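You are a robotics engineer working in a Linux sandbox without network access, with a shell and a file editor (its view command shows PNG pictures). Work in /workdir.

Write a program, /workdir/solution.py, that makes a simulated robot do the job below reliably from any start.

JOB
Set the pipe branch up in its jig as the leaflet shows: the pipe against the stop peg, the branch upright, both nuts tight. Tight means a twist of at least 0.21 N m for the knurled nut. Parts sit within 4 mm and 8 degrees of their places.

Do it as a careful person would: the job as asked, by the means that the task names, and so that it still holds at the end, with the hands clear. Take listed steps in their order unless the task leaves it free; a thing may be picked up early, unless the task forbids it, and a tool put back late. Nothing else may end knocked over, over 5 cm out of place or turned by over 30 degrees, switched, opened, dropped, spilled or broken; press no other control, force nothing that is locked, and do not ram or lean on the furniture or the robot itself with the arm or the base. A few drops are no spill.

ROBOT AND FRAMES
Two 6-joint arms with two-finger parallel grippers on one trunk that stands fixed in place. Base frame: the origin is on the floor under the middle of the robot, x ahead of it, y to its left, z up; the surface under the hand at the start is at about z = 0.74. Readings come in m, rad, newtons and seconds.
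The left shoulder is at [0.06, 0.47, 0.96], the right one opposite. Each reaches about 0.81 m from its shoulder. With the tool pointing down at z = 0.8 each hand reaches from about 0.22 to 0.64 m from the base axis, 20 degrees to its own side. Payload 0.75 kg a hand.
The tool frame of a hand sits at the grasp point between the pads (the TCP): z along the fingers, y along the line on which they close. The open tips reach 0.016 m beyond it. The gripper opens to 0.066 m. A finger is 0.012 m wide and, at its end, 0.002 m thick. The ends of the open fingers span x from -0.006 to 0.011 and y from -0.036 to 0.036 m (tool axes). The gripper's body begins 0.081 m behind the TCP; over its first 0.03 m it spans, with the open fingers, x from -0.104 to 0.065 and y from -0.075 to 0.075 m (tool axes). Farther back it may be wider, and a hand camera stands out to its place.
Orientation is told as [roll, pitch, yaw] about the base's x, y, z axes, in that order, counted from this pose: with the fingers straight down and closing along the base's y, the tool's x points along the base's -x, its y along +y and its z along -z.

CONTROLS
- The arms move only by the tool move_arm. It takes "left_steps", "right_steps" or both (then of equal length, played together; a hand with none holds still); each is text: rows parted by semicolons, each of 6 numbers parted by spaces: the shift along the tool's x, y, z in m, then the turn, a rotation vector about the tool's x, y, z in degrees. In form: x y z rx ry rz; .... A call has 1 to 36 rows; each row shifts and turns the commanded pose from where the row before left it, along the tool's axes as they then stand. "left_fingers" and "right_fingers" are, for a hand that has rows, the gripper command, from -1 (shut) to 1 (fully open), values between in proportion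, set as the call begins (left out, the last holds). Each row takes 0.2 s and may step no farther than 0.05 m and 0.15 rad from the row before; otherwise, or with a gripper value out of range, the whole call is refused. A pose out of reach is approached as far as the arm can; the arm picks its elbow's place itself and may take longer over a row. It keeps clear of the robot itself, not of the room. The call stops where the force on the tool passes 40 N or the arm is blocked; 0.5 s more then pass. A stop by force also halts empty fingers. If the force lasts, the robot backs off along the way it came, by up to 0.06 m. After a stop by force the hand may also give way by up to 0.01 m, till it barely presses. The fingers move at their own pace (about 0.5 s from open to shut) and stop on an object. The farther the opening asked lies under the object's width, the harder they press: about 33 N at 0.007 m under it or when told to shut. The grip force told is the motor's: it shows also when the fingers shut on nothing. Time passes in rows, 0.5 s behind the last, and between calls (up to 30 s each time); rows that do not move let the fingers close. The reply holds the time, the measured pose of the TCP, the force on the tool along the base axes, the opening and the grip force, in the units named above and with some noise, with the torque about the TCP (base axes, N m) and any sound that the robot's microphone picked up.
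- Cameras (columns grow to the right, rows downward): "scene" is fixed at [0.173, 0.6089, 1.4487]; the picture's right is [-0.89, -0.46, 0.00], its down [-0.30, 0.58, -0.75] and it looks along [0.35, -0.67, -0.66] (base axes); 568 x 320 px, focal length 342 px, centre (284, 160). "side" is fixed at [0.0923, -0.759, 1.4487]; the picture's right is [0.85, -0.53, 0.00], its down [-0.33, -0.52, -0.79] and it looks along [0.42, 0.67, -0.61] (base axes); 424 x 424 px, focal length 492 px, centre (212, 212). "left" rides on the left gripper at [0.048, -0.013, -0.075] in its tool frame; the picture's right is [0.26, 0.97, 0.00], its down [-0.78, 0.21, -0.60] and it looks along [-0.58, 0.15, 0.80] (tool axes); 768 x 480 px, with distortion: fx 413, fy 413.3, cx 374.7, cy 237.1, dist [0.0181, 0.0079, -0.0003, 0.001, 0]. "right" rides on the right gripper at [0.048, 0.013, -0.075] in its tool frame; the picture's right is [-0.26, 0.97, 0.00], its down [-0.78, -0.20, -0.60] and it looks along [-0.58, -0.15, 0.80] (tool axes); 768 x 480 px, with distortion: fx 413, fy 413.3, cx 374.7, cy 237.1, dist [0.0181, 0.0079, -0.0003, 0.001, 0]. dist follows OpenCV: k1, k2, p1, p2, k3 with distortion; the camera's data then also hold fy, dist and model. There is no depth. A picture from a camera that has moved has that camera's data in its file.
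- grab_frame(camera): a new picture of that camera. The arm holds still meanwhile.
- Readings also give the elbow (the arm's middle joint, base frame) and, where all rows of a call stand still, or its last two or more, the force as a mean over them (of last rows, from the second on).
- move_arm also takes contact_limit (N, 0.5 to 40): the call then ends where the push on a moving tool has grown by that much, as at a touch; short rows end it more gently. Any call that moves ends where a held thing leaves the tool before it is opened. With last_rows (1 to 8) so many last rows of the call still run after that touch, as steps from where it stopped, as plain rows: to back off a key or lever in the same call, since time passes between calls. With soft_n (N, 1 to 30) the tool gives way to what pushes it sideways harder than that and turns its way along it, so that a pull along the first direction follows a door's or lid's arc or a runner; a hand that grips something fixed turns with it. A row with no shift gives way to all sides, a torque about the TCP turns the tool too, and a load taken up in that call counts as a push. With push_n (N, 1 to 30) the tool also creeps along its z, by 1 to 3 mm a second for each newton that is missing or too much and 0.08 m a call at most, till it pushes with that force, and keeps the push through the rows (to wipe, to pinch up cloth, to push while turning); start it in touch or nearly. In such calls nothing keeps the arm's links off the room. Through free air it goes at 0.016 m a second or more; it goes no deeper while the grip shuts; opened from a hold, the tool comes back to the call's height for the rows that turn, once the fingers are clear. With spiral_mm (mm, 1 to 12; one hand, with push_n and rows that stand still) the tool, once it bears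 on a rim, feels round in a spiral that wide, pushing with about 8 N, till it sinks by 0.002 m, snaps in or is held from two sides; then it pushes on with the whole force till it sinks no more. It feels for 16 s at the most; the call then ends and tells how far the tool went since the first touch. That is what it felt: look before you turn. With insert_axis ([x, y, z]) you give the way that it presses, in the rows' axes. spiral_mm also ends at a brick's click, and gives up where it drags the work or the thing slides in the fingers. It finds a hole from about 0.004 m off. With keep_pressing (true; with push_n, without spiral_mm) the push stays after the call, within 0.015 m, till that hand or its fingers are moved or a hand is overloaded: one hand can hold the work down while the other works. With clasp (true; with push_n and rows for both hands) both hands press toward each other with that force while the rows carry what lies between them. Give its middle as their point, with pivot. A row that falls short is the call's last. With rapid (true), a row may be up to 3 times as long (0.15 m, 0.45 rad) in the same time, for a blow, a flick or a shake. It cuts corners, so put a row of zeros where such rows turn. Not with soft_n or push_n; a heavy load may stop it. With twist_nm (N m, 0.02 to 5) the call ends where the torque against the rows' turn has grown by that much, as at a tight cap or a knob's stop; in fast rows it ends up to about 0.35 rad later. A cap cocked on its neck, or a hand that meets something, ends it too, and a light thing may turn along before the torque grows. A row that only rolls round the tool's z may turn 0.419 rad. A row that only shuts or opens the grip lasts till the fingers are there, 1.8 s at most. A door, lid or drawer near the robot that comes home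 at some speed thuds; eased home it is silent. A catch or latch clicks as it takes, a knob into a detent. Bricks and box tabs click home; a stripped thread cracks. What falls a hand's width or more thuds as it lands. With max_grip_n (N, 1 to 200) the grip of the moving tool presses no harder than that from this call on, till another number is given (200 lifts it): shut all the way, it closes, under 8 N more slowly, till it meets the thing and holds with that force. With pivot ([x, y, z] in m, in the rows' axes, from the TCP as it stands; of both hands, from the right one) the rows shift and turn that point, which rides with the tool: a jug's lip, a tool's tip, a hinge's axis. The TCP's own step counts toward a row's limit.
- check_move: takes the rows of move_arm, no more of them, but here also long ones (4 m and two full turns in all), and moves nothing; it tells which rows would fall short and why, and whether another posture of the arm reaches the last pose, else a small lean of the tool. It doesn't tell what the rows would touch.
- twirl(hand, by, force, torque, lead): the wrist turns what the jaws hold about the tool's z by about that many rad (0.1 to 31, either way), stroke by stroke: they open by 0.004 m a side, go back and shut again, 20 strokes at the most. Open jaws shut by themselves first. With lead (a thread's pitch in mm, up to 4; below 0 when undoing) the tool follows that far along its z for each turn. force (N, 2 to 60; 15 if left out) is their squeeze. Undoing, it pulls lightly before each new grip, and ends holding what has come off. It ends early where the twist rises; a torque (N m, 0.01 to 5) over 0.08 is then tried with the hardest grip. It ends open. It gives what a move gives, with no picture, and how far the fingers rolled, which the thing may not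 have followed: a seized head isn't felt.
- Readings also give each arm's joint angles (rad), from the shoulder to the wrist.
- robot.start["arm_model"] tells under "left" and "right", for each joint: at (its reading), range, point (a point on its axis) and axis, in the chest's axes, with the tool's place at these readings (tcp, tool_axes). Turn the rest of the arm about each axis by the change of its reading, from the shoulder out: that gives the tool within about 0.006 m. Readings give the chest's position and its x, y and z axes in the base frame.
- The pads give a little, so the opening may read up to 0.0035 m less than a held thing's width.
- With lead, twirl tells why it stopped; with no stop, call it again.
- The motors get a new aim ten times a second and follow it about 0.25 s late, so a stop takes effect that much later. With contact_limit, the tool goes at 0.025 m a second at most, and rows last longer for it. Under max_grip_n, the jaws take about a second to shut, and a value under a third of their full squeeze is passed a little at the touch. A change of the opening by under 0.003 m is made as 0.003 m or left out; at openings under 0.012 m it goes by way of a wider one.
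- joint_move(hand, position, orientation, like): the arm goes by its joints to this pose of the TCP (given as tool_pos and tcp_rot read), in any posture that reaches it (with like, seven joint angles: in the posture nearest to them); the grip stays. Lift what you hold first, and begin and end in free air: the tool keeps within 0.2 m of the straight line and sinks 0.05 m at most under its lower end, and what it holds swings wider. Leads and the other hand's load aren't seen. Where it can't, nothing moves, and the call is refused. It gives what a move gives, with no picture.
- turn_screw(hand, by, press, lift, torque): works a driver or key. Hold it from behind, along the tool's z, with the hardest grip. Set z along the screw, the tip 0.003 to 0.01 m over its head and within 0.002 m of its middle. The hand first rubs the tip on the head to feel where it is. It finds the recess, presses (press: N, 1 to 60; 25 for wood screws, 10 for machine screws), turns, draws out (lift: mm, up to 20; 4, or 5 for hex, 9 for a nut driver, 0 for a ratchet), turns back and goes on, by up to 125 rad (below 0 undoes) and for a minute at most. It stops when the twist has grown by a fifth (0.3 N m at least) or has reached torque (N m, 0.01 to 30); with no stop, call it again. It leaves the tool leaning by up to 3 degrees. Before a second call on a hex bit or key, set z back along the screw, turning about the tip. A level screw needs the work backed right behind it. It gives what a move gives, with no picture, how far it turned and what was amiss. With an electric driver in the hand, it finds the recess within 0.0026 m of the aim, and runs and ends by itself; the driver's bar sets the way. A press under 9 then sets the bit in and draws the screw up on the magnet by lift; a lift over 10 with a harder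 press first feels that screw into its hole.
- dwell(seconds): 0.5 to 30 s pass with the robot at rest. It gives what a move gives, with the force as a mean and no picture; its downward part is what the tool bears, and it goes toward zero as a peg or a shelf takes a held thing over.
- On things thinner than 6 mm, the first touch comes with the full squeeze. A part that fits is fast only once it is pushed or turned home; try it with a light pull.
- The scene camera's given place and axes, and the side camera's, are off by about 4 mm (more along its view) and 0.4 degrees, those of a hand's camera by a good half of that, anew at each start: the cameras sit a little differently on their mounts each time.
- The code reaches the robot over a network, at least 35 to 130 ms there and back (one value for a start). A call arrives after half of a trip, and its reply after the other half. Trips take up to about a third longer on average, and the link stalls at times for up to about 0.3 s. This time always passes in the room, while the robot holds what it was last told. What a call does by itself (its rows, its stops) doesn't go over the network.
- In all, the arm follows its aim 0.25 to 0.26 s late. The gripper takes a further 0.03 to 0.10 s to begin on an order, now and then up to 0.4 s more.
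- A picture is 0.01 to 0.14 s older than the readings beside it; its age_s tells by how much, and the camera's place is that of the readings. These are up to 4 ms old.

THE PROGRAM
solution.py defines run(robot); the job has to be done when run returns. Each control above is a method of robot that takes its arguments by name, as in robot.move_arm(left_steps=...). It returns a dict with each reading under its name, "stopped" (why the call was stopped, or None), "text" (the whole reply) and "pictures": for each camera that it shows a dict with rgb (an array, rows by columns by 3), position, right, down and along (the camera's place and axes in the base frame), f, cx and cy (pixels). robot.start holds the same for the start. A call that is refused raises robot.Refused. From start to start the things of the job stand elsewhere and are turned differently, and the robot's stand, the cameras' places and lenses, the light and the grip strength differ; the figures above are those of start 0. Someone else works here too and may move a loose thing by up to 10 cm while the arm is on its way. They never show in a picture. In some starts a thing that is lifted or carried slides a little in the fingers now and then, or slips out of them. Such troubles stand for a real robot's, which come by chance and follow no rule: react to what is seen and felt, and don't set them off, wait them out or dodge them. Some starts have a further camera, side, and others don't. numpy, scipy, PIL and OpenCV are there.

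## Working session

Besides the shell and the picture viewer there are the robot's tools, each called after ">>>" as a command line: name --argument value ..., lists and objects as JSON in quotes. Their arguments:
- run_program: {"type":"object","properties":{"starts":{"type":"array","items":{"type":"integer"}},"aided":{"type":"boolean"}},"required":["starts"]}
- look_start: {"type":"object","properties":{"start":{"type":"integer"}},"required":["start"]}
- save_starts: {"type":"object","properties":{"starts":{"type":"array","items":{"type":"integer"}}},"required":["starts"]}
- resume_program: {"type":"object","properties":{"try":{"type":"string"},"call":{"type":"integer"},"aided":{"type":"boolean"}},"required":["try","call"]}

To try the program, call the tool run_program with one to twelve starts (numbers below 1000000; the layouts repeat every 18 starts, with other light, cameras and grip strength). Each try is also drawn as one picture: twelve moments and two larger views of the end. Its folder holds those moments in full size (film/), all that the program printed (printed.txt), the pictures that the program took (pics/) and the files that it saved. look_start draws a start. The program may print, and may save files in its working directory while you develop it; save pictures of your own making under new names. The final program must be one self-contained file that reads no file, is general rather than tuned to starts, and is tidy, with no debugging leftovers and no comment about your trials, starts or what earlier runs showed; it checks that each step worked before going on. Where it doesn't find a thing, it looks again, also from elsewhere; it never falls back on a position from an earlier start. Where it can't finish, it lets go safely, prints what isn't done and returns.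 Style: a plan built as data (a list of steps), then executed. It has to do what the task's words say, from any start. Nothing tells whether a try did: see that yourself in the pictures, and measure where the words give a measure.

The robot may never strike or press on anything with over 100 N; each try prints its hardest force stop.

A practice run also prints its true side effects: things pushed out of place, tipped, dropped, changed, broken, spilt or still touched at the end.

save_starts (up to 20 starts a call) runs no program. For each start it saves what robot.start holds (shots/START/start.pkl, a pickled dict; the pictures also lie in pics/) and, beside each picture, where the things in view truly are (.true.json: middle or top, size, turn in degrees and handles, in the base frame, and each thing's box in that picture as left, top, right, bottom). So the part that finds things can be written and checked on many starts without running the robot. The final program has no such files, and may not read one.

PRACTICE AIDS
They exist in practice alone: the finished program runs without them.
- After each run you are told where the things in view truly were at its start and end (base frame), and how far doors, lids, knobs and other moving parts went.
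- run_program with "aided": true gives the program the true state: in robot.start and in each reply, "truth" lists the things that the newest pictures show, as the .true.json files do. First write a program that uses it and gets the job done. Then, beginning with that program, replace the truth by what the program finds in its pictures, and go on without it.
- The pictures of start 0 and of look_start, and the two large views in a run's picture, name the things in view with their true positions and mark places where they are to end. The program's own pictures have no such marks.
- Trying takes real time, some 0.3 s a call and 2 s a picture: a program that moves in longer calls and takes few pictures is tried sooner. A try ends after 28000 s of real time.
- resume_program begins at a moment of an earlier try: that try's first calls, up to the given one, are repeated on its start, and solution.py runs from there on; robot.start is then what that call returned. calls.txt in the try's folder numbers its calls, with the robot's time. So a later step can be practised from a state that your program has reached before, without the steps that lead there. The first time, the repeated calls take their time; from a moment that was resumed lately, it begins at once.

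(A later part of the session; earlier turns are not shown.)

```bash
cd /workdir; cat src/50_search.py src/60_plan.py
```

```text
# ---------------------------------------------------------------- finding things by their colour

# Colours are told against the table's wood, as Picture.colours gives them.
HUES = {"wood": (0, 0), "orange": (0.56, -0.55), "red": (0.9, 0.28), "grey": (-0.16, 0.3), "brass": (0.07, -0.42),
        "blue": (-0.6, 0.74), "brown": (0.15, -0.06)}
TINTS = {"orange": ("orange", -3, 3), "red": ("red", -3, 3), "brass": ("brass", -3, 3), "blue": ("blue", -3, 3),
         "grey": ("grey", -3, 0.25), "dark": ("grey", -3, -0.2), "light": ("grey", -0.55, 3), "wood": ("wood", -3, 3)}
WORK_AREA = np.array([[-0.29, -0.54], [0.33, 0.48]])


def wood_colour(views):
    pictures = [view.picture for view in views]
    colours = np.vstack([p.colours[::4, ::4][p.open_view[::4, ::4] > 0] for p in pictures]).astype(np.float32)
    return np.median(colours[(colours[:, 0] - colours[:, 1] > 0.25) & (colours[:, 2] > 3.7)], axis=0)


def tinted(view, tint):
    """How far each pixel of a view has a tint."""
    hue, darkest, lightest = TINTS[tint]
    colours = view.picture.colours - view.arm.wood
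    near = {name: 1 / ((colours[..., 0] - a) ** 2 + (colours[..., 1] - b) ** 2 + 0.003) ** 3
            for name, (a, b) in HUES.items()}
    shade = np.clip(np.minimum(colours[..., 2] - darkest, lightest - colours[..., 2]) / 0.3 + 0.5, 0, 1)
    return near[hue] / sum(near.values()) * shade


class Stain:
    """How much of a tint a set of views shows at points of the world, but for known bodies."""

    def __init__(self, views, tint, known=(), trim=1):
        self.views, self.masks = views, []
        for view in views:
            seen = view.picture.open_view.copy()
            for shape, at in known:
                pixels = view.picture.project(carry(inverse(view.camera) @ at, shape.skin))
                if pixels.min() > -1e4:
                    outline = cv2.convexHull(np.rint(pixels).astype(np.int32))
                    cv2.fillConvexPoly(seen, outline, 0)
                    cv2.polylines(seen, [outline], True, 0, 9)
            mask = cv2.erode(tinted(view, tint), np.ones((trim, trim), np.uint8))
            self.masks.append(np.dstack([mask * seen, seen]).astype(np.float32))

    def counts(self, points):
        """For each point, how many views show the tint there and how many show the point at all."""
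        total = 0
        for view, mask in zip(self.views, self.masks):
            pixels = view.picture.project(carry(inverse(view.camera), points)).astype(np.float32)
            total = total + cv2.remap(mask, pixels, None, cv2.INTER_NEAREST)
        return total[..., 0], total[..., 1]

    def share(self, points):
        showing, seen = self.counts(points)
        return showing / (seen + 0.2)

    def overall(self, points):
        showing, seen = self.counts(points)
        return showing.sum() / (seen.sum() + 1)


def laid(spots, points):
    """The points as they lie at each of the spots (x, y, heading)."""
    c, s = np.cos(spots[:, 2:]), np.sin(spots[:, 2:])
    x, y, z = points.T
    return np.stack([spots[:, :1] + c * x - s * y, spots[:, 1:2] + s * x + c * y, z + 0 * c], -1)


def climb(score, spots, reach, count):
    """Takes the best spots that lie apart and improves each by trial; returns them with their scores."""
    rng = np.random.default_rng(0)
    picked = []
    for spot in spots[np.argsort(-score(spots))[:300]]:
        if len(picked) < count and all(np.hypot(*(spot - other)[:2]) > 2.5 * reach[0] for other in picked):
            picked.append(spot)
    picked = np.array(picked)
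    for width in (1, 0.7, 0.5, 0.3, 0.2):
        trials = picked[:, None] + width * np.vstack([np.zeros(3), rng.normal(size=(24, 3))]) * reach
        scores = score(trials.reshape(-1, 3)).reshape(len(picked), -1)
        picked = trials[np.arange(len(picked)), scores.argmax(1)]
    return picked, scores.max(1)


def plate_step(view):
    """The step that lays the jig's plate over the blue patch in a view, and how well it then covers it."""
    stain = Stain([view], "blue")
    top = JIG.skin[np.abs(JIG.skin[:, 2] - PLATE_TOP * MM) < 1.5 * MM]
    top = some(top, 250)

    def score(spots):
        blue, seen = stain.counts(laid(spots, top))
        return (2 * blue - seen).mean(1)

    spots = np.random.default_rng(0).uniform(-1, 1, (3000, 3)) * [0.15, 0.2, 0.25]
    spots, scores = climb(score, spots, np.array([0.012, 0.012, 0.08]), 4)
    x, y, angle = spots[scores.argmax()]
    return np.array([x, y, 0, 0, 0, angle]), scores.max()


def table_grid(area, step):
    return np.stack(np.meshgrid(*(np.arange(a, b, step) for a, b in area.T), indexing="ij"), -1)


def filling(stain, kind, rest, spots):
    """How well the tint fills a part, resting like this at each of the spots, and ends round it."""
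    inside, halo = some(carry(rest, kind.shape.skin), 60), carry(rest, kind.shape.halo)
    halo = some(halo[halo[:, 2] > inside[:, 2].min()], 60)
    return stain.share(laid(spots, inside)).mean(1) - stain.share(laid(spots, halo)).mean(1)


def likely_poses(stain, kind, rest, area, count):
    """Poses in the area, with their scores, at which a part that rests like this would explain the tint."""
    middle = carry(rest, kind.shape.middle)
    cells = table_grid(area, 6 * MM)
    cells = some(cells[stain.share(np.dstack([cells, np.full(cells.shape[:2], middle[2])])) > 0.4], 500)
    if not len(cells):
        return []
    headings = np.arange(1 if lean(rest) % np.pi < 0.1 and np.ptp(kind.shape.box[:, :2], axis=0).std() < MM else 12)
    spots = np.array([(*(cell - carry(rot_z(a), middle)[:2]), a) for cell in cells for a in headings * 30 * DEG])
    reach = np.array([0.005, 0.005, 0.15 * (len(headings) > 1)])
    spots, scores = climb(partial(filling, stain, kind, rest), spots, reach, count)
    return [(value, shift(x, y) @ rot_z(angle) @ rest) for (x, y, angle), value in zip(spots, scores)]


# ---------------------------------------------------------------- what stands on the table

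MAP_AREA = np.array([[-0.36, -0.66], [0.45, 0.6]])
CELL = 3 * MM
CELLS = table_grid(MAP_AREA, CELL)


class Ground:
    """A map of how high things stand on the table."""

    def __init__(self, heights):
        self.heights, self.widened = heights.astype(np.float32), {}

    @staticmethod
    def cells(points):
        index = np.rint((points[..., :2] - MAP_AREA[0]) / CELL).astype(int)
        return tuple(np.clip(index[..., k], 0, CELLS.shape[k] - 1) for k in (0, 1))

    @classmethod
    def of_bodies(cls, bodies):
        heights = np.zeros(CELLS.shape[:2])
        for shape, at in bodies:
            points = carry(at, shape.skin)
            np.maximum.at(heights, cls.cells(points), points[:, 2])
        return cls(heights)

    @classmethod
    def of_views(cls, views, known, top=0.27):
        """Whatever is not table in any view is taken to stand there, as high as that goes on."""
        bare = Stain(views, "wood", known, trim=5)
        heights = np.zeros(CELLS.shape[:2])
        standing = np.ones(heights.shape, bool)
        for z in np.r_[np.arange(0.002, 0.06, 0.005), np.arange(0.06, top, 0.015)]:
            if not standing.any():
                break
            points = np.c_[CELLS[standing], np.full(standing.sum(), z)]
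            points = np.resize(points, (len(points) // 1000 + 1, 1000, 3))
            free, seen = (c.ravel()[:standing.sum()] for c in bare.counts(points))
            standing[standing] = (free < 0.5 + 0.1 * seen) & (seen > (0.5 if z < 0.1 else -1))
            heights[standing] = z
        return cls(cv2.medianBlur(heights.astype(np.float32), 3))

    def wider(self, margin):
        if margin not in self.widened:
            size = 2 * round(margin / CELL) + 1
            self.widened[margin] = cv2.dilate(self.heights, cv2.getStructuringElement(cv2.MORPH_ELLIPSE, (size, size)))
        return self.widened[margin]

    def plus(self, other):
        return Ground(np.maximum(self.heights, other.heights))

    def without(self, body):
        return Ground(self.heights * (Ground.of_bodies([body]).wider(12 * MM) == 0))

    def depth(self, points, margin):
        """How deep the lowest of each row of points lies in the ground, widened by a margin."""
        return (self.wider(margin)[self.cells(points)] - points[..., 2]).max(-1)


# ---------------------------------------------------------------- choosing grips

STAND_OFF = 0.07        # how far the hand stands back from a grip when it looks
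TRANSFER = 4.0          # the cost of picking a part up and putting it down


def opening_for(width):
    return min(width + 14 * MM, WIDEST)


def placed(poses, points):
    return points @ np.swapaxes(poses[:, :3, :3], 1, 2) + poses[:, None, :3, 3]


def crowding(hands, opening, known, seen):
    """The cost of the hand's nearness to known bodies and to whatever else was seen; infinite for a clash."""
    fingers, body = placed(hands, finger_points(opening)), placed(hands, HAND_POINTS)
    clash = (known.depth(fingers, 3 * MM) > -1.2 * MM) | (known.depth(body, 9 * MM) > -5 * MM)
    cost = np.where(clash, np.inf, 0)
    for ground, points, margin, above, weight in ((known, fingers, 6, 1, 1), (known, body, 21, 20, 1.5),
                                                  (seen, fingers, 0, 0, 3), (seen, fingers, 6, 0, 1),
                                                  (seen, body, 9, 5, 3), (seen, body, 21, 20, 1)):
        cost += weight * np.clip((ground.depth(points, margin * MM) / MM + above) / (above + 10), 0, 1.5)
    return cost


def hand_costs(arm, hands, opening, mass, known, seen, rise, back=STAND_OFF):
    """What it costs to grip with the hand at each pose, from where it also has to rise and back off."""
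    cost = np.full(len(hands), np.inf)
    tilt, roll = np.arccos(np.clip(-hands[:, 2, 2], -1, 1)), np.abs(np.arcsin(np.clip(hands[:, 2, 1], -1, 1)))
    open_ = np.flatnonzero((tilt < 58 * DEG) & (roll < 36 * DEG))
    hands = hands[open_]
    room = np.min([arm.room(h) for h in (hands, hands @ shift(z=-back), shift(z=rise) @ hands)], axis=0)
    open_, hands, room = open_[room > 0], hands[room > 0], room[room > 0]
    if len(open_):
        joints = arm.joints_for(hands)
        cost[open_] = ((tilt[open_] / (40 * DEG)) ** 2 + (roll[open_] / (22 * DEG)) ** 2
                       + 2 * np.clip(1 - room / 0.25, 0, 1) ** 2 + 0.15 * np.abs(joints[:, 5])
                       + 400 * np.maximum(0.016 - reserve(joints, mass), 0) + crowding(hands, opening, known, seen))
    return cost


@dataclass
class Halt:
    """A pose at which a part may be picked up or put down, and what is round it."""
    at: np.ndarray
    known: Ground
    seen: Ground
    rise: float = 0.04
    sweep: int = 0          # through how many twins the hand has to turn on from there, clockwise
    cost: float = 0.0

    def grip_costs(self, arm, kind):
        """Costs by twin and grip."""
        hands = self.at @ kind.twins[:, None] @ kind.grips

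        def costs(*clearances):
            out = np.empty(hands.shape[:2])
            for width in set(kind.widths):
                these = kind.widths == width
                out[:, these] = hand_costs(arm, hands[:, these].reshape(-1, 4, 4), opening_for(width), kind.mass,
                                           self.known, self.seen, *clearances).reshape(len(hands), -1)
            return out

        worst = costs(self.rise)
        if self.sweep:
            joints = arm.joints_for(hands)
            abrupt = np.abs(np.roll(joints, -1, axis=0) - joints).max(-1) > 0.9
            turning = np.where(abrupt, np.inf, costs(0.01, 0))
            worst = np.max([worst] + [np.roll(turning, k + 1, axis=0) for k in range(self.sweep)], axis=0)
        return worst + kind.costs / 2 + self.cost


@dataclass
class Transfer:
    """One arm takes a part by a grip, given in the part's frame, from one halt to another, where it lies at goal."""
    arm: Arm
    grip: np.ndarray
    width: float
    start: Halt
    end: Halt
    goal: np.ndarray
    cost: float
    final: bool


def first_transfer(arms, kind, start, ends, between=(), shunned=(), direct=True):
    """The first move of the cheapest way from the halt start to one of the halts ends; None if there is no way."""
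    halts, count = [*ends, *between], len(ends)
    taking = np.array([start.grip_costs(arm, kind) for arm in arms])
    giving = np.array([[halt.grip_costs(arm, kind) for arm in arms] for halt in halts], np.float32)
    for hand in shunned:
        apart = np.abs(start.at @ kind.twins[:, None] @ kind.grips - hand)
        taking += 2 * ((apart[..., :3, :3].max((2, 3)) < 0.3) & (apart[..., :3, 3].max(2) < 8 * MM))
    costs = giving.min(2)
    remaining = np.where(np.arange(len(halts)) < count, 0, np.inf)
    for _ in range(6):
        onward = (remaining[:, None, None] + costs).min(0)
        remaining[count:] = TRANSFER + (costs[count:] + onward).min((1, 2), initial=np.inf)
    remaining[:count] = 0 if direct else np.inf
    total = taking.min(1) + costs + remaining[:, None, None]
    if np.isinf(total.min()):
        return None
    halt, arm, grip = np.unravel_index(total.argmin(), total.shape)
    taken, given = (kind.twins[c[arm, :, grip].argmin()] for c in (taking, giving[halt]))
    return Transfer(arms[arm], taken @ kind.grips[grip], kind.widths[grip], start, halts[halt],
                    halts[halt].at @ given @ inverse(taken), float(total.min()), final=halt < count)


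def best_push(arm, kind, start):
    """The cost, the first pose of the shut hand and the shift of a push that turns a long part outwards."""
    out, (length, width) = arm.outwards(start.at[:3, 3]), kind.shape.box[1, :2]
    along, aside = (start.at[:3, k] * np.sign(start.at[:3, k] @ out) * [1, 1, 0] for k in (0, 1))
    poses = np.array([at_mm(z=1.8 + 5.3 * np.sin(t)) @ rot_z(np.arctan2(out[1], out[0]) + b) @ rot_y(-t) @ TOOL_DOWN
                      for t, b in np.array(list(product(range(0, 50, 3), range(-40, 41, 10)))) * DEG]) @ inverse(TIP)
    pushes = []
    for end, depth in product((1, -1), (30, 20)):
        hands = shift(*start.at[:3, 3] * [1, 1, 0] + end * (0.7 * length * along - (width + 12 * MM) * aside)) @ poses
        way = shift(*end * (depth + 7) * MM * aside)
        costs = sum(hand_costs(arm, h, 0, 0, start.known, start.seen, 0.02) for h in (hands, way @ hands))
        costs -= 4 * end * hands[:, :3, 2] @ aside + 0.3 * depth
        pushes.append((costs.min(), hands[costs.argmin()], way))
    return min(pushes, key=lambda push: push[0])
```

```bash
cd /workdir; cat src/70_bench.py
```

```text
# ---------------------------------------------------------------- the bench: getting about and finding things

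TABLE_HEIGHT = 0.74
# Points of the table, in the base frame, that the left hand looks at; the right takes their mirror images.
SURVEY = [(0.36, 0.2), (0.33, 0.0), (0.55, 0.0), (0.62, 0.2), (0.58, 0.42), (0.42, 0.45), (0.28, 0.38)]
SIGHT = unit(np.array([0, -0.27, 1]))       # a line of sight that the fingers leave free, in the camera's frame
SHELF_FRONT, SHELF_TOP = 0.175, 0.115       # the robot's own shelf, ahead of its middle and above the table
MOUNT_RADIUS = 0.22                         # how far from its shoulder an arm's own mount may be taken for a part
FRONT = np.array([[0.29, -0.35], [0.42, 0.35]])     # the strip, in the base frame, where parts are handed over


class GiveUp(Exception):
    """The job cannot be finished."""


class Part:
    """A part with its place on the jig, and what is believed of its pose: in the world, or in the hand."""

    def __init__(self, kind, place, belief):
        self.kind, self.place, self.guess = kind, place, belief.add(np.eye(4), doubt(1, 1))
        self.holder = None
        self.found = False

    @property
    def at(self):
        return self.guess.value if self.holder is None else self.holder.hand @ self.guess.value

    @property
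    def body(self):
        return self.kind.shape, self.at


def lying_doubt(kind, at, scale=1.0):
    """How far a part that was spotted by its colour may be from that pose; off the table it may also lean."""
    if kind is PIPE:
        return scale ** 2 * doubt([5, 3, 5], [10, 3, 2])
    level, spin = inverse(at) @ shift(*carry(at, kind.shape.middle)), 20 if kind is SADDLE else 7
    if carry(at, kind.shape.skin)[:, 2].min() > 8 * MM:
        return scale ** 2 * doubt(3, [5, 5, spin], level)
    return scale ** 2 * doubt([3, 3, 1], [0.7, 0.7, spin], level)


def rests_at(kind, place):
    """The ways in which a part can lie at a place, on the table or on the jig's plate."""
    on_plate = ((place > JIG.box[0]) & (place < JIG.box[1]))[:2].all()
    return at_mm(z=PLATE_TOP * on_plate) @ kind.rests


def untried(kind, leads, tried, count=3):
    """The first few leads that lie apart from the places tried, to which theirs are added."""
    for lead in leads:
        place = carry(lead, kind.shape.middle)[:2]
        if count and all(np.linalg.norm(place - other) > 0.025 for other in tried):
            count -= 1
            tried.append(place)
            yield lead


class Bench:
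    """Both arms, and what they have seen of the table."""

    def __init__(self, robot):
        self.robot, self.belief = robot, Belief()
        self.base = self.belief.add(shift(-0.5, 0.02, -TABLE_HEIGHT), doubt([50, 60, 3], [0.3, 0.3, 2]))
        self.arms = [Arm(robot, name, self.belief, self.base) for name in ("right", "left")]
        self.active = None
        self.fitted = []            # the parts that sit in the jig
        self.overview = []          # the views of the last survey
        self.tried = {}             # for each kind, the places of the leads from it that have been followed
        self.claimed = []           # the bodies of the parts that were found in it
        self.clutter = Ground.of_bodies([])
        self.jig = Ground.of_bodies(self.bodies())

    def bodies(self, but=None):
        return [(JIG, np.eye(4))] + [part.body for part in self.fitted if part is not but]

    def chart(self):
        """Maps what is known to be in the way: the jig with the parts in it, and the robot's shelf."""
        shelf = Ground(SHELF_TOP * (CELLS[..., 0] < self.base.value[0, 3] + SHELF_FRONT))
        self.jig = shelf.plus(Ground.of_bodies([(JIG, np.eye(4))] + [(p.kind.shape, p.place) for p in self.fitted]))

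    # getting about

    def park(self, arm):
        home = self.base.value @ shift(*arm.shoulder[:2], 1.1) @ shift(0.2) @ TOOL_DOWN
        self.go(arm, home)

    def use(self, arm):
        if self.active not in (None, arm):
            self.park(self.active)
        self.active = arm

    def travel(self, arm, goal, fingers=None):
        self.use(arm)
        self.go(arm, goal, fingers)

    def go(self, arm, goal, fingers=None):
        """Takes the hand to a pose by the lowest way that is clear."""
        ground = self.clutter.plus(self.jig)
        points = [HAND_POINTS, finger_points(arm.opening)]
        if arm.load:
            points.append(carry(arm.load.guess.value, some(arm.load.kind.shape.skin, 150)))
        end = arm.joints_for(goal)
        if np.isnan(end).any():
            raise Trouble("the place is out of reach")
        ways = []
        for height, reach in ((0, 1), (0.1, 0.58), (0.14, 0.57), (0.18, 0.55), (0.24, 0.48), (0.32, 0.35)):
            stops = [q for q in (self.raised(arm, h, height, reach) for h in (arm.hand, goal))
                     if height and not np.isnan(q).any()] + [end]
            hands = np.array([arm.hand_at(q) for q in (arm.joints, *arm.path_through(stops))])
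            swept = placed(hands, np.vstack(points))
            depth = np.array([ground.depth(swept, margin * MM) for margin in (0, 9, 18)])
            gone = np.r_[0, np.cumsum(np.linalg.norm(np.diff(hands[:, :3, 3], axis=0), axis=1))]
            allowed = np.maximum(depth[:, :1] - 0.4 * gone, depth[:, -1:] - 0.4 * (gone[-1] - gone))
            fall = max(height - 0.18, 0) * bool(arm.load)
            ways.append(((depth - np.maximum(allowed, -0.03)).max() + 0.15 * fall, stops))
            if ways[-1][0] < 4 * MM:
                break
        arm.swing(min(ways, key=lambda way: way[0])[1], fingers=fingers)

    def raised(self, arm, hand, height, reach):
        """The joints with the hand at least so high and its wrist at most so far from the shoulder."""
        hand = shift(z=max(height - hand[2, 3], 0)) @ hand
        out = carry(hand, -HAND * UP) - carry(self.base.value, arm.shoulder)
        excess = np.hypot(*out[:2]) - np.sqrt(max(reach ** 2 - out[2] ** 2, 0.04))
        return arm.joints_for(shift(*-max(excess, 0) * unit(out[:2])) @ hand)

    # looking

    def snap(self, arm):
        return View(arm, self.robot.grab_frame(camera=arm.name)["pictures"][arm.name])

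    def look(self, arm, *parts):
        """Takes a picture and learns from the jig and from these parts; returns their fits."""
        view = self.snap(arm)
        others = [part for part in (*self.fitted, arm.load, *parts) if part]
        view.check_jig([part.body for part in dict.fromkeys(others)])
        return [view.check_part(part, [(JIG, np.eye(4))] + [p.body for p in dict.fromkeys(others) if p is not part], 3)
                for part in parts]

    def viewpoint(self, arm, target, distance, tilt, aside):
        """The pose, nearest to a wanted tilt and bearing, from which the camera looks at a point."""
        spot = carry(arm.mount.value, distance * SIGHT)
        bearing = np.arctan2(*arm.outwards(target)[1::-1])
        choices = np.array(list(product(np.arange(-20, 60, 4), np.arange(-80, 81, 10)))) * DEG
        hands = np.array([shift(*target) @ rot_z(bearing + b) @ rot_y(-t) @ TOOL_DOWN @ shift(*-spot)
                          for t, b in choices])
        points = placed(hands, np.vstack([HAND_POINTS, finger_points(WIDEST)]))
        cost = (np.abs(choices - [tilt, aside]) @ [1, 0.6] + 10 * (arm.room(hands) < 0.04)
                + 10 * (self.jig.depth(points, 21 * MM) > -0.025)
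                + 10 * np.clip(self.clutter.depth(points, 21 * MM) + 0.025, 0, 0.2))
        return hands[cost.argmin()], cost.min()

    def overlook(self, arm, target, distance, tilt, aside):
        hand, cost = self.viewpoint(arm, target, distance, tilt, aside)
        if cost > 10:
            return []
        try:
            self.travel(arm, hand, WIDEST)
        except Trouble:
            return []
        view = self.snap(arm)
        view.check_mount()
        return [view]

    def study(self, target, distance, tilt=10 * DEG, asides=(-35 * DEG, 35 * DEG)):
        """Views of a point from several sides, by the arm that is best placed."""
        arm = min(self.arms, key=lambda a: sum(self.viewpoint(a, target, distance, tilt, b)[1] for b in asides)
                  - 0.5 * (a is self.active))
        views = []
        for aside in asides:
            for view in self.overlook(arm, target, distance, tilt, aside):
                view.check_jig([part.body for part in self.fitted])
                views.append(view)
        return views

    def calibrate(self, views):
        """Learns from views of the jig where one arm's camera truly is; tells whether they then agree."""
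        screens = [part.body for part in self.fitted]
        covers = [plate_step(view.resume())[1] for view in views]
        views = [views[k] for k in np.argsort(covers)[::-1] if covers[k] > 0.25]
        unsure = self.belief.cov.copy()
        for view in views:
            if view.resume().discover_jig(plate_step(view)[0]).good:
                view.check_jig(screens)
        self.belief.cov = unsure
        return sum(view.resume().check_jig(screens).good for view in views) >= max(2, 0.6 * len(views))

    def survey(self, aside=0.0):
        """Looks the whole table over with both hands; tells whether both have found their bearings."""
        self.overview, self.tried, self.claimed = [], {}, []
        for arm in sorted(self.arms, key=lambda a: a is not self.active):
            targets = carry(self.base.value, [(x, -arm.sign * y, TABLE_HEIGHT) for x, y in SURVEY])
            views = [view for target in targets for view in self.overlook(arm, target, 0.43, -20 * DEG, aside)]
            if not arm.calibrated:
                arm.wood = wood_colour(views)
                arm.calibrated = self.calibrate(views)
            self.overview += views
        for view in self.overview:
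            view.resume().check_jig([part.body for part in self.fitted], 3)
        self.clutter = Ground.of_views(self.overview, self.bodies())
        self.chart()
        return all(arm.calibrated for arm in self.arms)

    # finding parts

    @property
    def work_area(self):
        return np.maximum(WORK_AREA, [self.base.value[0, 3] + SHELF_FRONT, -1])

    def leads(self, kind, views, area, rests, claimed=()):
        """Likely poses of a kind of part, the best first."""
        stain = Stain(views, kind.tint, [*claimed, *(part.body for part in self.fitted)])
        found = [lead for rest in rests for lead in likely_poses(stain, kind, rest, area, 10)]
        return [at for score, at in sorted(found, key=lambda lead: -lead[0]) if score > 0.3
                and all(np.linalg.norm(arm.outwards(at[:3, 3])) > MOUNT_RADIUS for arm in self.arms)]

    def shown(self, part, views):
        """Learns from the views where a part is; tells how clearly they show its edges, 1 being usual."""
        fits = [view.resume().check_part(part, self.bodies(but=part), 2) for view in views]
        fits = [found for found in fits if found.count >= 20]
        return sum(f.support * f.count for f in fits) / max(sum(f.count for f in fits), 1) / part.kind.clarity

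    def credible(self, part, views, edges):
        """Whether a fit with edges so clear is borne out by the part's tint, and by bare table round it."""
        kind, known = part.kind, [*self.bodies(), part.body]
        inside = carry(part.at, some(kind.shape.skin, 400))[None]
        ring = carry(part.at, kind.shape.halo)[None] * [1, 1, 0]
        fill = Stain(views, kind.tint).overall(inside) - Stain(views, kind.tint, known).overall(ring)
        table, seen = Stain(views, "wood", known).counts(ring)
        stands_free = table.sum() > 0.72 * seen.sum() or seen.mean() < 0.3
        return edges > (0.6 if stands_free else 0.78) and edges + fill > 1.2

    def rivals(self, kind, views, poses, scale, shape=None):
        """How well the views support a part near each of the poses, and the poses to which each view draws it."""
        fits = [[view.resume().try_pose(shape or kind.shape, at, lying_doubt(kind, at, scale), self.bodies())
                 for at in poses] for view in views]
        return (np.array([[f.score for f in row] for row in fits]).sum(0),
                np.array([[view.camera @ f.at for f in row] for view, row in zip(views, fits)]))

    def ends_of_pipe(self, views, drawn):
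        """The best of the poses to which single views drew the pipe, or of others along its axis."""
        def best_of(poses):
            return poses[self.rivals(PIPE, views, poses, 0.3)[0].argmax()]

        slid = [best_of(drawn.reshape(-1, 4, 4))] @ np.array([at_mm(x) for x in range(-72, 73, 18)])
        scores, drawn = self.rivals(PIPE, views, slid, 1)
        return best_of(np.vstack([slid[[4]], *drawn[:, np.argsort(-scores)[:2]]]))

    def identify(self, part, views, lead):
        """Fits a part to the views near a lead, lying in any way; tells by how much that way beats the others."""
        kind, middle = part.kind, carry(lead, part.kind.shape.middle)
        area = middle[:2] + np.array([[-1], [1]]) * max(0.03, 0.55 * kind.shape.radius)
        poses = [lead] + [at for rest in rests_at(kind, middle) for at in self.leads(kind, views, area, [rest])[:2]]
        scores, drawn = self.rivals(kind, views, poses, 1)
        best = poses[scores.argmax()]
        margin = scores.max() - scores[[abs(lean(at) - lean(best)) > 1 for at in poses]].max(initial=0)
        if kind is PIPE:
            best, margin = self.ends_of_pipe(views, drawn), np.inf
        self.belief.reset(part.guess, best, lying_doubt(kind, best))
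        edges = self.shown(part, views)
        if len(kind.lookalikes) > 1:
            poses = part.at @ kind.lookalikes
            best = poses[self.rivals(kind, views, poses, 0.7, PIPE_HOLE if kind is PIPE else None)[0].argmax()]
            self.belief.reset(part.guess, best, lying_doubt(kind, best, 0.7))
            edges = self.shown(part, views)
        return margin if self.credible(part, views, edges) else None

    def inspect(self, part, lead):
        """Looks closely at a lead, and from lower down if it is in doubt; returns the views if they show the part."""
        shape = part.kind.shape
        views = self.study(carry(lead, shape.middle), max(0.26, 2.7 * shape.radius))
        margin = self.identify(part, views, lead) if views else None
        if margin is not None and margin < 20:
            margin = self.identify(part, views + self.study(carry(part.at, shape.middle), 0.17, 35 * DEG), part.at)
        return None if margin is None else views

    def surveyed(self, kind, rests):
        """The best leads from the last survey that have not been followed yet."""
        leads = self.leads(kind, self.overview, self.work_area, rests, self.claimed)
        return untried(kind, leads, self.tried.setdefault(kind.name, []))

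    def search(self, part):
        """Leads from ever wider searches."""
        kind = part.kind
        if not part.found:
            yield from self.surveyed(kind, kind.rests[:1])
        else:
            middle = carry(part.at, kind.shape.middle) * [1, 1, 0]
            yield part.at
            views = self.study(middle, 0.38, -10 * DEG, np.array([-45, 0, 45]) * DEG)
            for area, rests in ((middle[:2] + np.array([[-0.16], [0.16]]), kind.rests),
                                (JIG.box[:, :2], rests_at(kind, JIG.middle))):
                yield from untried(kind, self.leads(kind, views, area, rests), [])
        for aside in (0, 35 * DEG):
            self.survey(aside)
            yield from self.surveyed(kind, kind.rests)
            yield from self.surveyed(kind, rests_at(kind, JIG.middle))

    def find(self, part):
        """Locates a loose part; returns close views of it."""
        for lead in self.search(part):
            views = self.inspect(part, lead)
            if views:
                if not part.found:
                    self.claimed.append(part.body)
                part.found = True
                return views
        raise GiveUp(f"no {part.kind.name} is to be seen")
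```

```bash
cd /workdir; sed -n 1,230p src/80_work.py
```

```text
# ---------------------------------------------------------------- handling parts

PITCH = 1.25 * MM
TIGHT = 0.21        # the twist in N m that a tight nut withstands
TWISTS = (0.26, 0.26, 0.32, 0.32)       # what it is tried with, beyond the arm's own friction, each under a fresh grip


@dataclass
class Step:
    """One part of the leaflet: its place on the jig, and how it goes there."""
    name: str
    kind: Kind
    place: np.ndarray
    entry: float = 0        # from how far above its landing it is guided, in mm
    on: str = None          # the loose part that guides it
    proud: float = 0        # how far above its place it lands, in mm
    aside: tuple = (0, 0, 0)        # from where it is brought up against a stop before it is lowered, in mm
    play: float = 3.2       # how far from its place it may be seen to sit, in mm
    finish: str = None      # what is done with it once it has landed, before the hand lets go
    sweeps: tuple = (0,)    # see Halt; the longest first


class Fitter(Bench):
    """Takes parts from the table to their places."""

    def __init__(self, robot, plan):
        super().__init__(robot)
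        self.steps = {step.name: step for step in plan}
        self.parts = {step.name: Part(step.kind, step.place, self.belief) for step in plan}

    def seat(self, step):
        """A step's place, moved with the mouth of the part that guides it."""
        if not step.on or self.parts[step.on] not in self.fitted:
            return step.place
        mouth = step.place[:3, 3] + step.entry * MM * UP
        moved = carry(self.parts[step.on].at @ inverse(self.steps[step.on].place), mouth * UP)
        return shift(*(moved - mouth) * [1, 1, 0]) @ step.place

    # planning

    def resting_places(self, step, around):
        """Halts at which a part can be put down to take it by another grip or with the other hand."""
        kind, ground = step.kind, around.plus(self.jig)
        if kind is PIPE:
            clear_of_stop = at_mm(*2 * np.array(step.aside)) @ step.place
            return [Halt(clear_of_stop @ roll, self.jig, around, 0.03) for roll in ROLLS[1:]]
        spots = table_grid(FRONT + self.base.value[:2, 3], 0.02).reshape(-1, 2)
        free = cv2.distanceTransform((ground.heights < 4 * MM).astype(np.uint8), cv2.DIST_L2, 5) * CELL
        room = np.minimum(free[Ground.cells(spots)], 0.09)
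        middle = carry(self.base.value, (0.36, 0, 0))[:2]
        halts = []
        for wanted in (middle, middle + (-0.04, -0.12), middle + (-0.04, 0.12)):
            spot = spots[(np.linalg.norm(spots - wanted, axis=1) - 3 * room).argmin()]
            for number, rest in enumerate(kind.rests):
                centred = shift(*-carry(rest, kind.shape.middle)[:2]) @ rest
                turned = 1 if kind.round and lean(rest) % np.pi < 0.1 else 12
                for at in shift(*spot) @ turns(turned) @ centred:
                    if ground.depth(carry(at, kind.shape.skin), 15 * MM) < 2 * MM:
                        halts.append(Halt(at, self.jig, around, cost=0.5 + 2 * (number > 0)))
        return halts

    def surroundings(self, part, views):
        near = Ground.of_views(views, self.bodies() + [part.body], top=0.06)
        sunk = min(carry(part.at, part.kind.shape.skin)[:, 2].min(), 0)
        return Halt(shift(z=-sunk) @ part.at, self.jig, self.clutter.without(part.body).plus(near))

    def choose(self, part, step, start, shunned, direct=True):
        """The next transfer on a part's way to its place."""
        rise, seen = (step.entry + step.proud) * MM + 0.03, self.clutter.without(part.body)
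        ends = [Halt(self.seat(step), self.jig, seen, rise, sweep, rank) for rank, sweep in enumerate(step.sweeps)]
        if self.threaded(part, step):
            return first_transfer(self.arms, part.kind, ends[-1], ends)
        transfer = first_transfer(self.arms, part.kind, start, ends, (), shunned, direct)
        if transfer is None or transfer.cost > TRANSFER + 1:
            between = self.resting_places(step, start.seen)
            transfer = first_transfer(self.arms, part.kind, start, ends, between, shunned, direct)
        return transfer

    def hemmed_in(self, step):
        """Whether a step's part stands where the parts that go in before it would bar the way to it."""
        before = takewhile(lambda other: other is not step, self.steps.values())
        built = self.jig.plus(Ground.of_bodies([(other.kind.shape, other.place) for other in before]))
        for lead in self.leads(step.kind, self.overview, self.work_area, step.kind.rests[:1])[:1]:
            seen = self.clutter.without((step.kind.shape, lead))
            now, later = (min(Halt(lead, jig, seen).grip_costs(arm, step.kind).min() for arm in self.arms)
                          for jig in (self.jig, built))
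            return later > now + 3
        return False

    # picking up

    def glance(self, arm, part):
        """Looks once more at a part that the hand is nearing."""
        self.belief.fade(part.guess, 1, lying_doubt(part.kind, part.at, 0.2))
        if not self.look(arm, part)[0].good:
            raise Trouble(f"the {part.kind.name} is no longer where it was")

    def swivel(self, part, start):
        """Pushes one end of a long part that no grip suits, so that it points more at the nearer shoulder."""
        arm = min(self.arms, key=lambda a: np.linalg.norm(a.outwards(part.at[:3, 3])))
        cost, hand, way = best_push(arm, part.kind, start)
        if part.kind not in (STRAP, VEE) or abs(start.at[2, 2]) < 0.9 or np.isinf(cost):
            raise Trouble(f"no hand can take the {part.kind.name} to its place")
        self.travel(arm, shift(z=0.035) @ hand @ shift(z=-0.02), 0.03)
        self.glance(arm, part)
        hand = shift(*(part.at - start.at)[:2, 3]) @ hand
        arm.set_fingers(0)
        arm.hover(hand, 8 * MM)
        arm.creep(hand, TIP[:3, 3], 1.5 * MM)
        arm.glide(way @ hand, pace=0.003)
        arm.glide(shift(z=0.01) @ arm.hand @ shift(z=-0.04))
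        self.clutter = self.clutter.without(part.body)

    def pick(self, part, transfer):
        arm, grip = transfer.arm, transfer.grip
        self.travel(arm, part.at @ grip @ shift(z=-STAND_OFF), opening_for(transfer.width))
        self.glance(arm, part)
        arm.glide(part.at @ grip @ shift(z=-0.03))
        self.glance(arm, part)
        hand = part.at @ grip
        arm.hover(hand, 6 * MM)
        arm.creep(hand, PINCH[:3, 3], 1.1 * MM)
        slip = step_of(inverse(arm.hand @ PINCH) @ hand @ PINCH) * [1, 0, 1, 0, 1, 0]
        arm.width = transfer.width
        arm.set_fingers(0)
        if not arm.gripping:
            raise Trouble(f"the fingers did not close on the {part.kind.name}")
        self.clutter = self.clutter.without(part.body)
        held = PINCH @ nudge(slip) @ inverse(grip @ PINCH)
        unsure = doubt([1.2, 0.4, 1.2], [1.5, 2.5, 1.5], inverse(held) @ PINCH)
        self.belief.reset(part.guess, held, unsure)
        part.holder, arm.load = arm, part
        arm.lift(transfer.start.rise)
        self.check_load(arm)

    def sees_load(self, arm, *others):
        """Learns anew how the part sits in the fingers, where it may have slid, and where other parts are."""
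        part = arm.load
        pinch, roll = inverse(part.guess.value) @ PINCH, doubt(0, [5 * (part.kind is PIPE), 0, 0])
        for millimetres, degrees in (*SLIDES, SLIDES[-1]):
            self.belief.fade(part.guess, 1, doubt(millimetres, degrees, pinch) + roll)
            if self.look(arm, *others, part)[-1].plain:
                return True
        return False

    def check_load(self, arm, *others):
        if not (arm.gripping and self.sees_load(arm, *others)):
            raise Trouble(f"the {arm.load.kind.name} is not to be seen in the fingers")

    # putting down

    def engaged(self, arm, goal, entry):
        """The pose of the hand at which its load has just begun to engage on its way to a goal."""
        return shift(z=entry - MM) @ goal @ inverse(arm.load.guess.value)

    def bring(self, arm, goal, entry, base=(), aside=np.zeros(3)):
        """Brings the load to just above where it begins to engage; goal() is the pose at which it is to end."""
        above = shift(*aside + 0.03 * UP) @ self.engaged(arm, goal(), entry)
        if np.hypot(*(above @ PINCH - arm.hand @ PINCH)[:2, 3]) < 0.02 and arm.load.kind is PIPE:
            arm.glide(above, pace=0.008)
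        else:
            self.travel(arm, above)
        self.check_load(arm, *base)
        if self.jig.depth(carry(goal() @ inverse(arm.load.guess.value), HAND_POINTS), 0) > 0:
            raise Trouble(f"the {arm.load.kind.name} has swung too far in the fingers")
        arm.hover(self.engaged(arm, goal(), entry), 12 * MM, aside)
        self.check_load(arm, *base)
        arm.creep(self.engaged(arm, goal(), entry), arm.load.guess.value[:3, 3], (0.6 if entry else 1.0) * MM, 3.5 * MM)

    def sink(self, arm, goal, entry, firmly=False):
        """Lowers the load till it bears; where it hangs above its goal, stirs it to find the way in."""
        shifts, stirs = 3 * firmly, [2, 3, 4, 5][:2 + 2 * firmly]
        for _ in range(60):
            foot, height = arm.load.guess.value[:3, 3], (arm.load.at - goal)[2, 3]
            aside, _, turns = arm.miss(self.engaged(arm, goal, entry), foot)
            guided, bearing = height < entry - 2.5 * MM, arm.force[2] > LIGHT
            askew = entry and lean(inverse(goal) @ arm.load.at) > 8 * DEG
            if not arm.gripping or askew or height < -6 * MM or (bearing and height < 2 * MM):
                return
            if guided and arm.force[2] < (FIRM if firmly else 1.5 * LIGHT):
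                arm.push(foot, -np.clip(height, 2 * MM, 4 * MM) * UP, ALL_JOINTS)
            elif not guided and not bearing:
                arm.lower(2 * MM, 0.7 * turns * (aside > 0.7 * MM))
            elif not guided and shifts and aside > 0.5 * MM:
                shifts -= 1
                arm.inch(turns)
            elif stirs and (guided or firmly):
                arm.stir(foot, stirs.pop(0) * MM)
            else:
                return
            if arm.force[2] > LIGHT and (arm.load.at - goal)[2, 3] > 2 * MM:
                self.sees_load(arm)

    def ease(self, arm):
        """Takes the push off what the hand bears on."""
        if arm.lag[2] < 2 * MM:
            arm.inch(arm.dip(arm.lag[2] - 4 * MM))

    def unload(self, arm):
        part = arm.load
        if part:
            self.belief.reset(part.guess, part.at, doubt(1.2, 2))
            part.holder = arm.load = None

    def let_go(self, arm):
        """Opens the fingers as far as there is room, and backs off."""
        self.ease(arm)
        self.unload(arm)
        ground, opening = self.jig.plus(self.clutter), opening_for(arm.width)
        wider = min(opening + 12 * MM, WIDEST)
        if ground.depth(carry(arm.hand, finger_points(wider)), 3 * MM) < -MM:
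            opening = wider
        arm.set_fingers(max(opening, min(arm.opening + 10 * MM, WIDEST)))
        arm.glide(arm.hand @ shift(z=-0.03), pace=0.006)
        arm.glide(shift(z=0.01) @ arm.hand @ shift(z=-0.03))

    def set_down(self, arm, goal):
        part = arm.load
        self.bring(arm, lambda: goal, 0)
        self.sink(arm, goal, 0)
        self.let_go(arm)
        if goal[2, 3] < PIPE_AXIS * MM / 2:
            self.clutter = self.clutter.plus(Ground.of_bodies([part.body]))

    def insert(self, part, step, transfer):
        arm, entry = transfer.arm, step.entry * MM
        twin = inverse(transfer.end.at) @ transfer.goal
        base = [self.parts[step.on]] if step.on else []
```

```bash
cd /workdir; sed -n 231,430p src/80_work.py; cat src/90_run.py
```

```text
        def goal():
            sight = unit((arm.hand @ arm.mount.value)[:3, 2] * [1, 1, 0])
            return shift(*farther * MM * sight) @ at_mm(z=step.proud) @ self.seat(step) @ twin

        # A single camera errs most along its line of sight, so later tries aim a little to either side on it.
        for farther in (0, 0, 0.8, -0.8, 1.5, -1.5):
            for guide in base:
                self.belief.fade(guide.guess, 1, doubt([0.8, 0.8, 0.2], 1))
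            self.bring(arm, goal, entry, base, np.array(step.aside) * MM)
            with suppress(Trouble):
                self.sink(arm, goal(), entry, firmly=entry > 0 and not base)
            self.check_load(arm)
            height = (part.at - goal())[2, 3]
            if height < 6 * MM and (height < 0.4 * entry or not entry):
                break
            arm.lift(max(entry + 0.02 - height, 0.01), pace=0.004)
        else:
            raise Trouble(f"the {step.name} does not go into its place")
        if step.finish:
            getattr(self, step.finish)(part, step, transfer)
        self.let_go(arm)

    # finishing touches

    def plumb(self, part, step, transfer):
        """Slides the load that has landed, and with it the loose parts under it, into the line of its place."""
        self.ease(transfer.arm)
        for _ in range(9):
            aside = (step.place - part.at)[:3, 3] * [1, 1, 0]
            if np.linalg.norm(aside) < 0.9 * MM:
                return
            with suppress(Trouble):
                transfer.arm.push(part.guess.value[:3, 3], 0.7 * unit(aside) * min(np.linalg.norm(aside), 2 * MM))

    def screw(self, part, step, transfer):
        """Turns a nut down its stud, stroke by stroke, till fresh grips can no longer turn it."""
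        arm, axis = transfer.arm, step.place[:3, 3]
        stroke = -2 * np.pi * transfer.end.sweep / len(part.kind.twins)
        height, angle, stalls, running = part.at[2, 3] - axis[2], 0.0, 0, []
        self.ease(arm)
        self.unload(arm)
        for count in range(int(14 * MM / PITCH * 2 * np.pi / -stroke)):
            hand = shift(z=height) @ transfer.goal @ transfer.grip
            arm.check(arm.circle(hand, axis, angle, 0, opening_for(transfer.width)))
            if count % 4 == 0 or angle > 0.9 * stroke:
                self.belief.reset(part.guess, shift(z=height) @ step.place, doubt([0.3, 0.3, 1.5], [1, 1, 0]))
                if self.look(arm, part)[0].good:
                    height = max(part.at[2, 3] - axis[2], 0)
            if stalls >= len(TWISTS):
                return
            arm.creep(hand, PINCH[:3, 3], 2.5 * MM)
            seated, twist = height < 1.5 * MM, TWISTS[int(stalls)]
            stopped = arm.circle(shift(z=-1.5 * MM) @ hand, axis, 0, max(stroke, -0.6) if stalls else stroke, 0,
                                 0.005 if seated else 0.015, twist_nm=twist)
            if not arm.gripping:
                break
            angle = heading(arm.hand @ inverse(hand))
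            height = max(height + PITCH * angle / (2 * np.pi), 0)
            running += [] if stopped else [arm.moment[2]]
            withstood = "torque" in stopped if stopped else running[-1] > np.median(running) + TIGHT
            stalls += seated * (1 if withstood else 0.5 * (twist > TWISTS[0]))      # the fingers may slip at the last
        raise Trouble(f"the {step.name} does not screw down")

    def threaded(self, part, step):
        """Whether a nut has caught its thread."""
        off = (part.at - step.place)[:3, 3]
        return step.finish == "screw" and np.hypot(*off[:2]) < 3 * MM and abs(off[2]) < (step.proud + 3) * MM

    def screw_on(self, part, step, transfer):
        """Takes a fresh hold of a nut that is on its thread, and goes on screwing."""
        arm = transfer.arm
        hand = shift(z=(part.at - step.place)[2, 3]) @ transfer.goal @ transfer.grip
        self.travel(arm, hand @ shift(z=-STAND_OFF), opening_for(transfer.width))
        self.glance(arm, part)
        arm.width = transfer.width
        arm.glide(hand @ shift(z=-0.012), pace=0.008)
        self.screw(part, step, transfer)
        self.let_go(arm)

    # one step of the leaflet

    def in_place(self, part, step, share=1.0):
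        distance, angle = part.kind.misfit(part.at, step.place)
        return distance < share * step.play * MM and angle < share * 6.5 * DEG

    def seen_in_place(self, step, views=None):
        """Whether a step's part shows in its place, in these views or in close ones from two sides."""
        part = self.parts[step.name]
        self.belief.fade(part.guess, 1, doubt(1.5, 2))
        views = views or self.study(self.seat(step)[:3, 3], 0.2)
        return self.shown(part, views) > 0.56 and self.in_place(part, step)

    def sits(self, part, step):
        """Looks whether a part that has just been let go is in its place."""
        return self.look(self.active, part)[0].good and self.in_place(part, step, 0.7) or self.seen_in_place(step)

    def secure_guide(self, step):
        """Looks afresh at the loose part that guides a step's part, and puts it back if it has left its place."""
        guide = self.steps.get(step.on)
        if guide and guide.on and not self.seen_in_place(guide):
            self.fitted.remove(self.parts[guide.name])
            self.chart()
            self.do(guide)

    def put_back(self, arm, origin, hand):
        """Takes the load back to where it lay when the hand, at that pose, picked it up."""
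        skin = arm.load.kind.shape.skin
        with suppress(Trouble):
            arm.lift(0.03, pace=0.006)
        swung = hand @ arm.load.guess.value
        swung = shift(z=carry(origin, skin)[:, 2].min() - carry(swung, skin)[:, 2].min()) @ swung
        for goal in (origin, origin, swung):
            with suppress(Trouble):
                if arm.holding and self.jig.depth(carry(arm.load.at, skin), 0) < MM:
                    self.set_down(arm, goal)

    def free_hand(self, origin, hand):
        """Frees the working hand after trouble; a load that cannot be put back is set down where it is."""
        arm = self.active
        with suppress(Trouble):
            arm.set_fingers(None)
        if arm.holding:
            self.put_back(arm, origin, hand)
            if not arm.load:
                return
        with suppress(Trouble):
            if arm.holding:
                self.sink(arm, shift(z=origin[2, 3] - arm.load.at[2, 3]) @ arm.load.at, 0)
        with suppress(Trouble):
            self.let_go(arm)

    def advance(self, part, step, shunned, early):
        """Takes a part one stage on its way; tells whether that was the last."""
        views = self.find(part)
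        if self.in_place(part, step) and step.finish != "screw":
            return True
        start = self.surroundings(part, views)
        transfer = self.choose(part, step, start, shunned, not early)
        if transfer is None:
            self.swivel(part, start)
            return False
        origin = part.at
        try:
            if self.threaded(part, step):
                self.screw_on(part, step, transfer)
            elif transfer.final:
                self.pick(part, transfer)
                self.insert(part, step, transfer)
            else:
                self.pick(part, transfer)
                self.set_down(transfer.arm, transfer.goal)
        except Exception:
            shunned.append(origin @ transfer.grip)
            self.free_hand(origin, shunned[-1])
            raise
        return early or transfer.final

    def do(self, step, early=False):
        """Puts a step's part in its place, or, early, only where it can be had later."""
        part, shunned, trouble = self.parts[step.name], [], f"the {step.name} does not stay in its place"
        for _ in range(14):
            try:
                if not early:
                    self.secure_guide(step)
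                if not self.advance(part, step, shunned, early):
                    continue
                if early:
                    return
                if self.sits(part, step):
                    self.fitted.append(part)
                    return self.chart()
            except Trouble as error:
                trouble = error
        raise GiveUp(trouble)

    def review(self):
        """Looks the work over and names the steps not done; a part in its place vouches for the one it hides."""
        views = self.study(PIPE_AXIS * MM * UP, 0.33) if self.fitted else []
        done, borne_out = [], set()
        for step in reversed(self.steps.values()):
            if self.parts[step.name] in self.fitted and (step.name in borne_out or self.seen_in_place(step, views)
                                                         or self.seen_in_place(step)):
                done.append(step.name)
                borne_out.add(step.on)
        return [name for name in self.steps if name not in done]

    def withdraw(self):
        """Takes both hands clear of the work."""
        for arm in self.arms:
            for _ in range(3):
                with suppress(Trouble):
                    self.park(arm)
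                    break


# ---------------------------------------------------------------- the leaflet

STRAP_TOP = HEEL_TOP + 10.2
THREAD = 7.8        # how far above the strap a nut meets its thread
PIPE_Y = -1.1       # the middle of the pipe when its end bears on the peg
SADDLE_FOOT = PIPE_AXIS + PIPE_RADIUS - 8.1
BRANCH_FOOT = SADDLE_FOOT + 16.3


def strap(name, y):
    return Step(name, STRAP, at_mm(STUD_X - 2.5, y, HEEL_TOP + 0.4), STUD_TOP - HEEL_TOP)


def nut(name, y):
    return Step(name, NUT, at_mm(STUD_X, y, STRAP_TOP), STUD_TOP - STRAP_TOP - THREAD, proud=THREAD,
                finish="screw", sweeps=(5, 4, 3, 2))


PLAN = [
    Step("right vee block", VEE, at_mm(0, -DOWEL_Y, PLATE_TOP), 15),
    Step("left vee block", VEE, at_mm(0, DOWEL_Y, PLATE_TOP), 15),
    Step("stop peg", PEG, at_mm(0, PEG_Y, PLATE_TOP - 14), 14),
    Step("pipe", PIPE, at_mm(0, PIPE_Y, PIPE_AXIS) @ rot_z(90 * DEG), aside=(0, 5, 0), play=2, finish="plumb"),
    Step("saddle", SADDLE, at_mm(0, PIPE_Y, SADDLE_FOOT) @ rot_z(90 * DEG), 8.2, on="pipe"),
    strap("right strap", -STUD_Y),
    strap("left strap", STUD_Y),
    nut("right nut", -STUD_Y),
    nut("left nut", STUD_Y),
    Step("branch pipe", BRANCH, at_mm(0, PIPE_Y, BRANCH_FOOT), 13.6, on="saddle", finish="plumb"),
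    Step("flange", FLANGE, at_mm(0, PIPE_Y, BRANCH_FOOT + 48), 12, on="branch pipe", finish="plumb"),
]


def begin(fitter):
    """Finds the jig, and frees the parts that the work would hem in."""
    for arm in fitter.arms:
        arm.settle()
    fitter.withdraw()
    if not any(fitter.survey(aside * DEG) for aside in (0, 35, -35)):
        raise GiveUp("the jig is not in sight")
    for step in PLAN:
        if fitter.hemmed_in(step):
            with suppress(GiveUp):
                fitter.do(step, early=True)


def run(robot):
    fitter = Fitter(robot, PLAN)
    try:
        begin(fitter)
        for step in PLAN:
            fitter.do(step)
    except Exception as reason:
        print(f"Stopped: {reason}.")
    missing = fitter.review()
    fitter.withdraw()
    print(f"Not done: {', '.join(missing)}." if missing else "The pipe branch is set up in its jig.")
```

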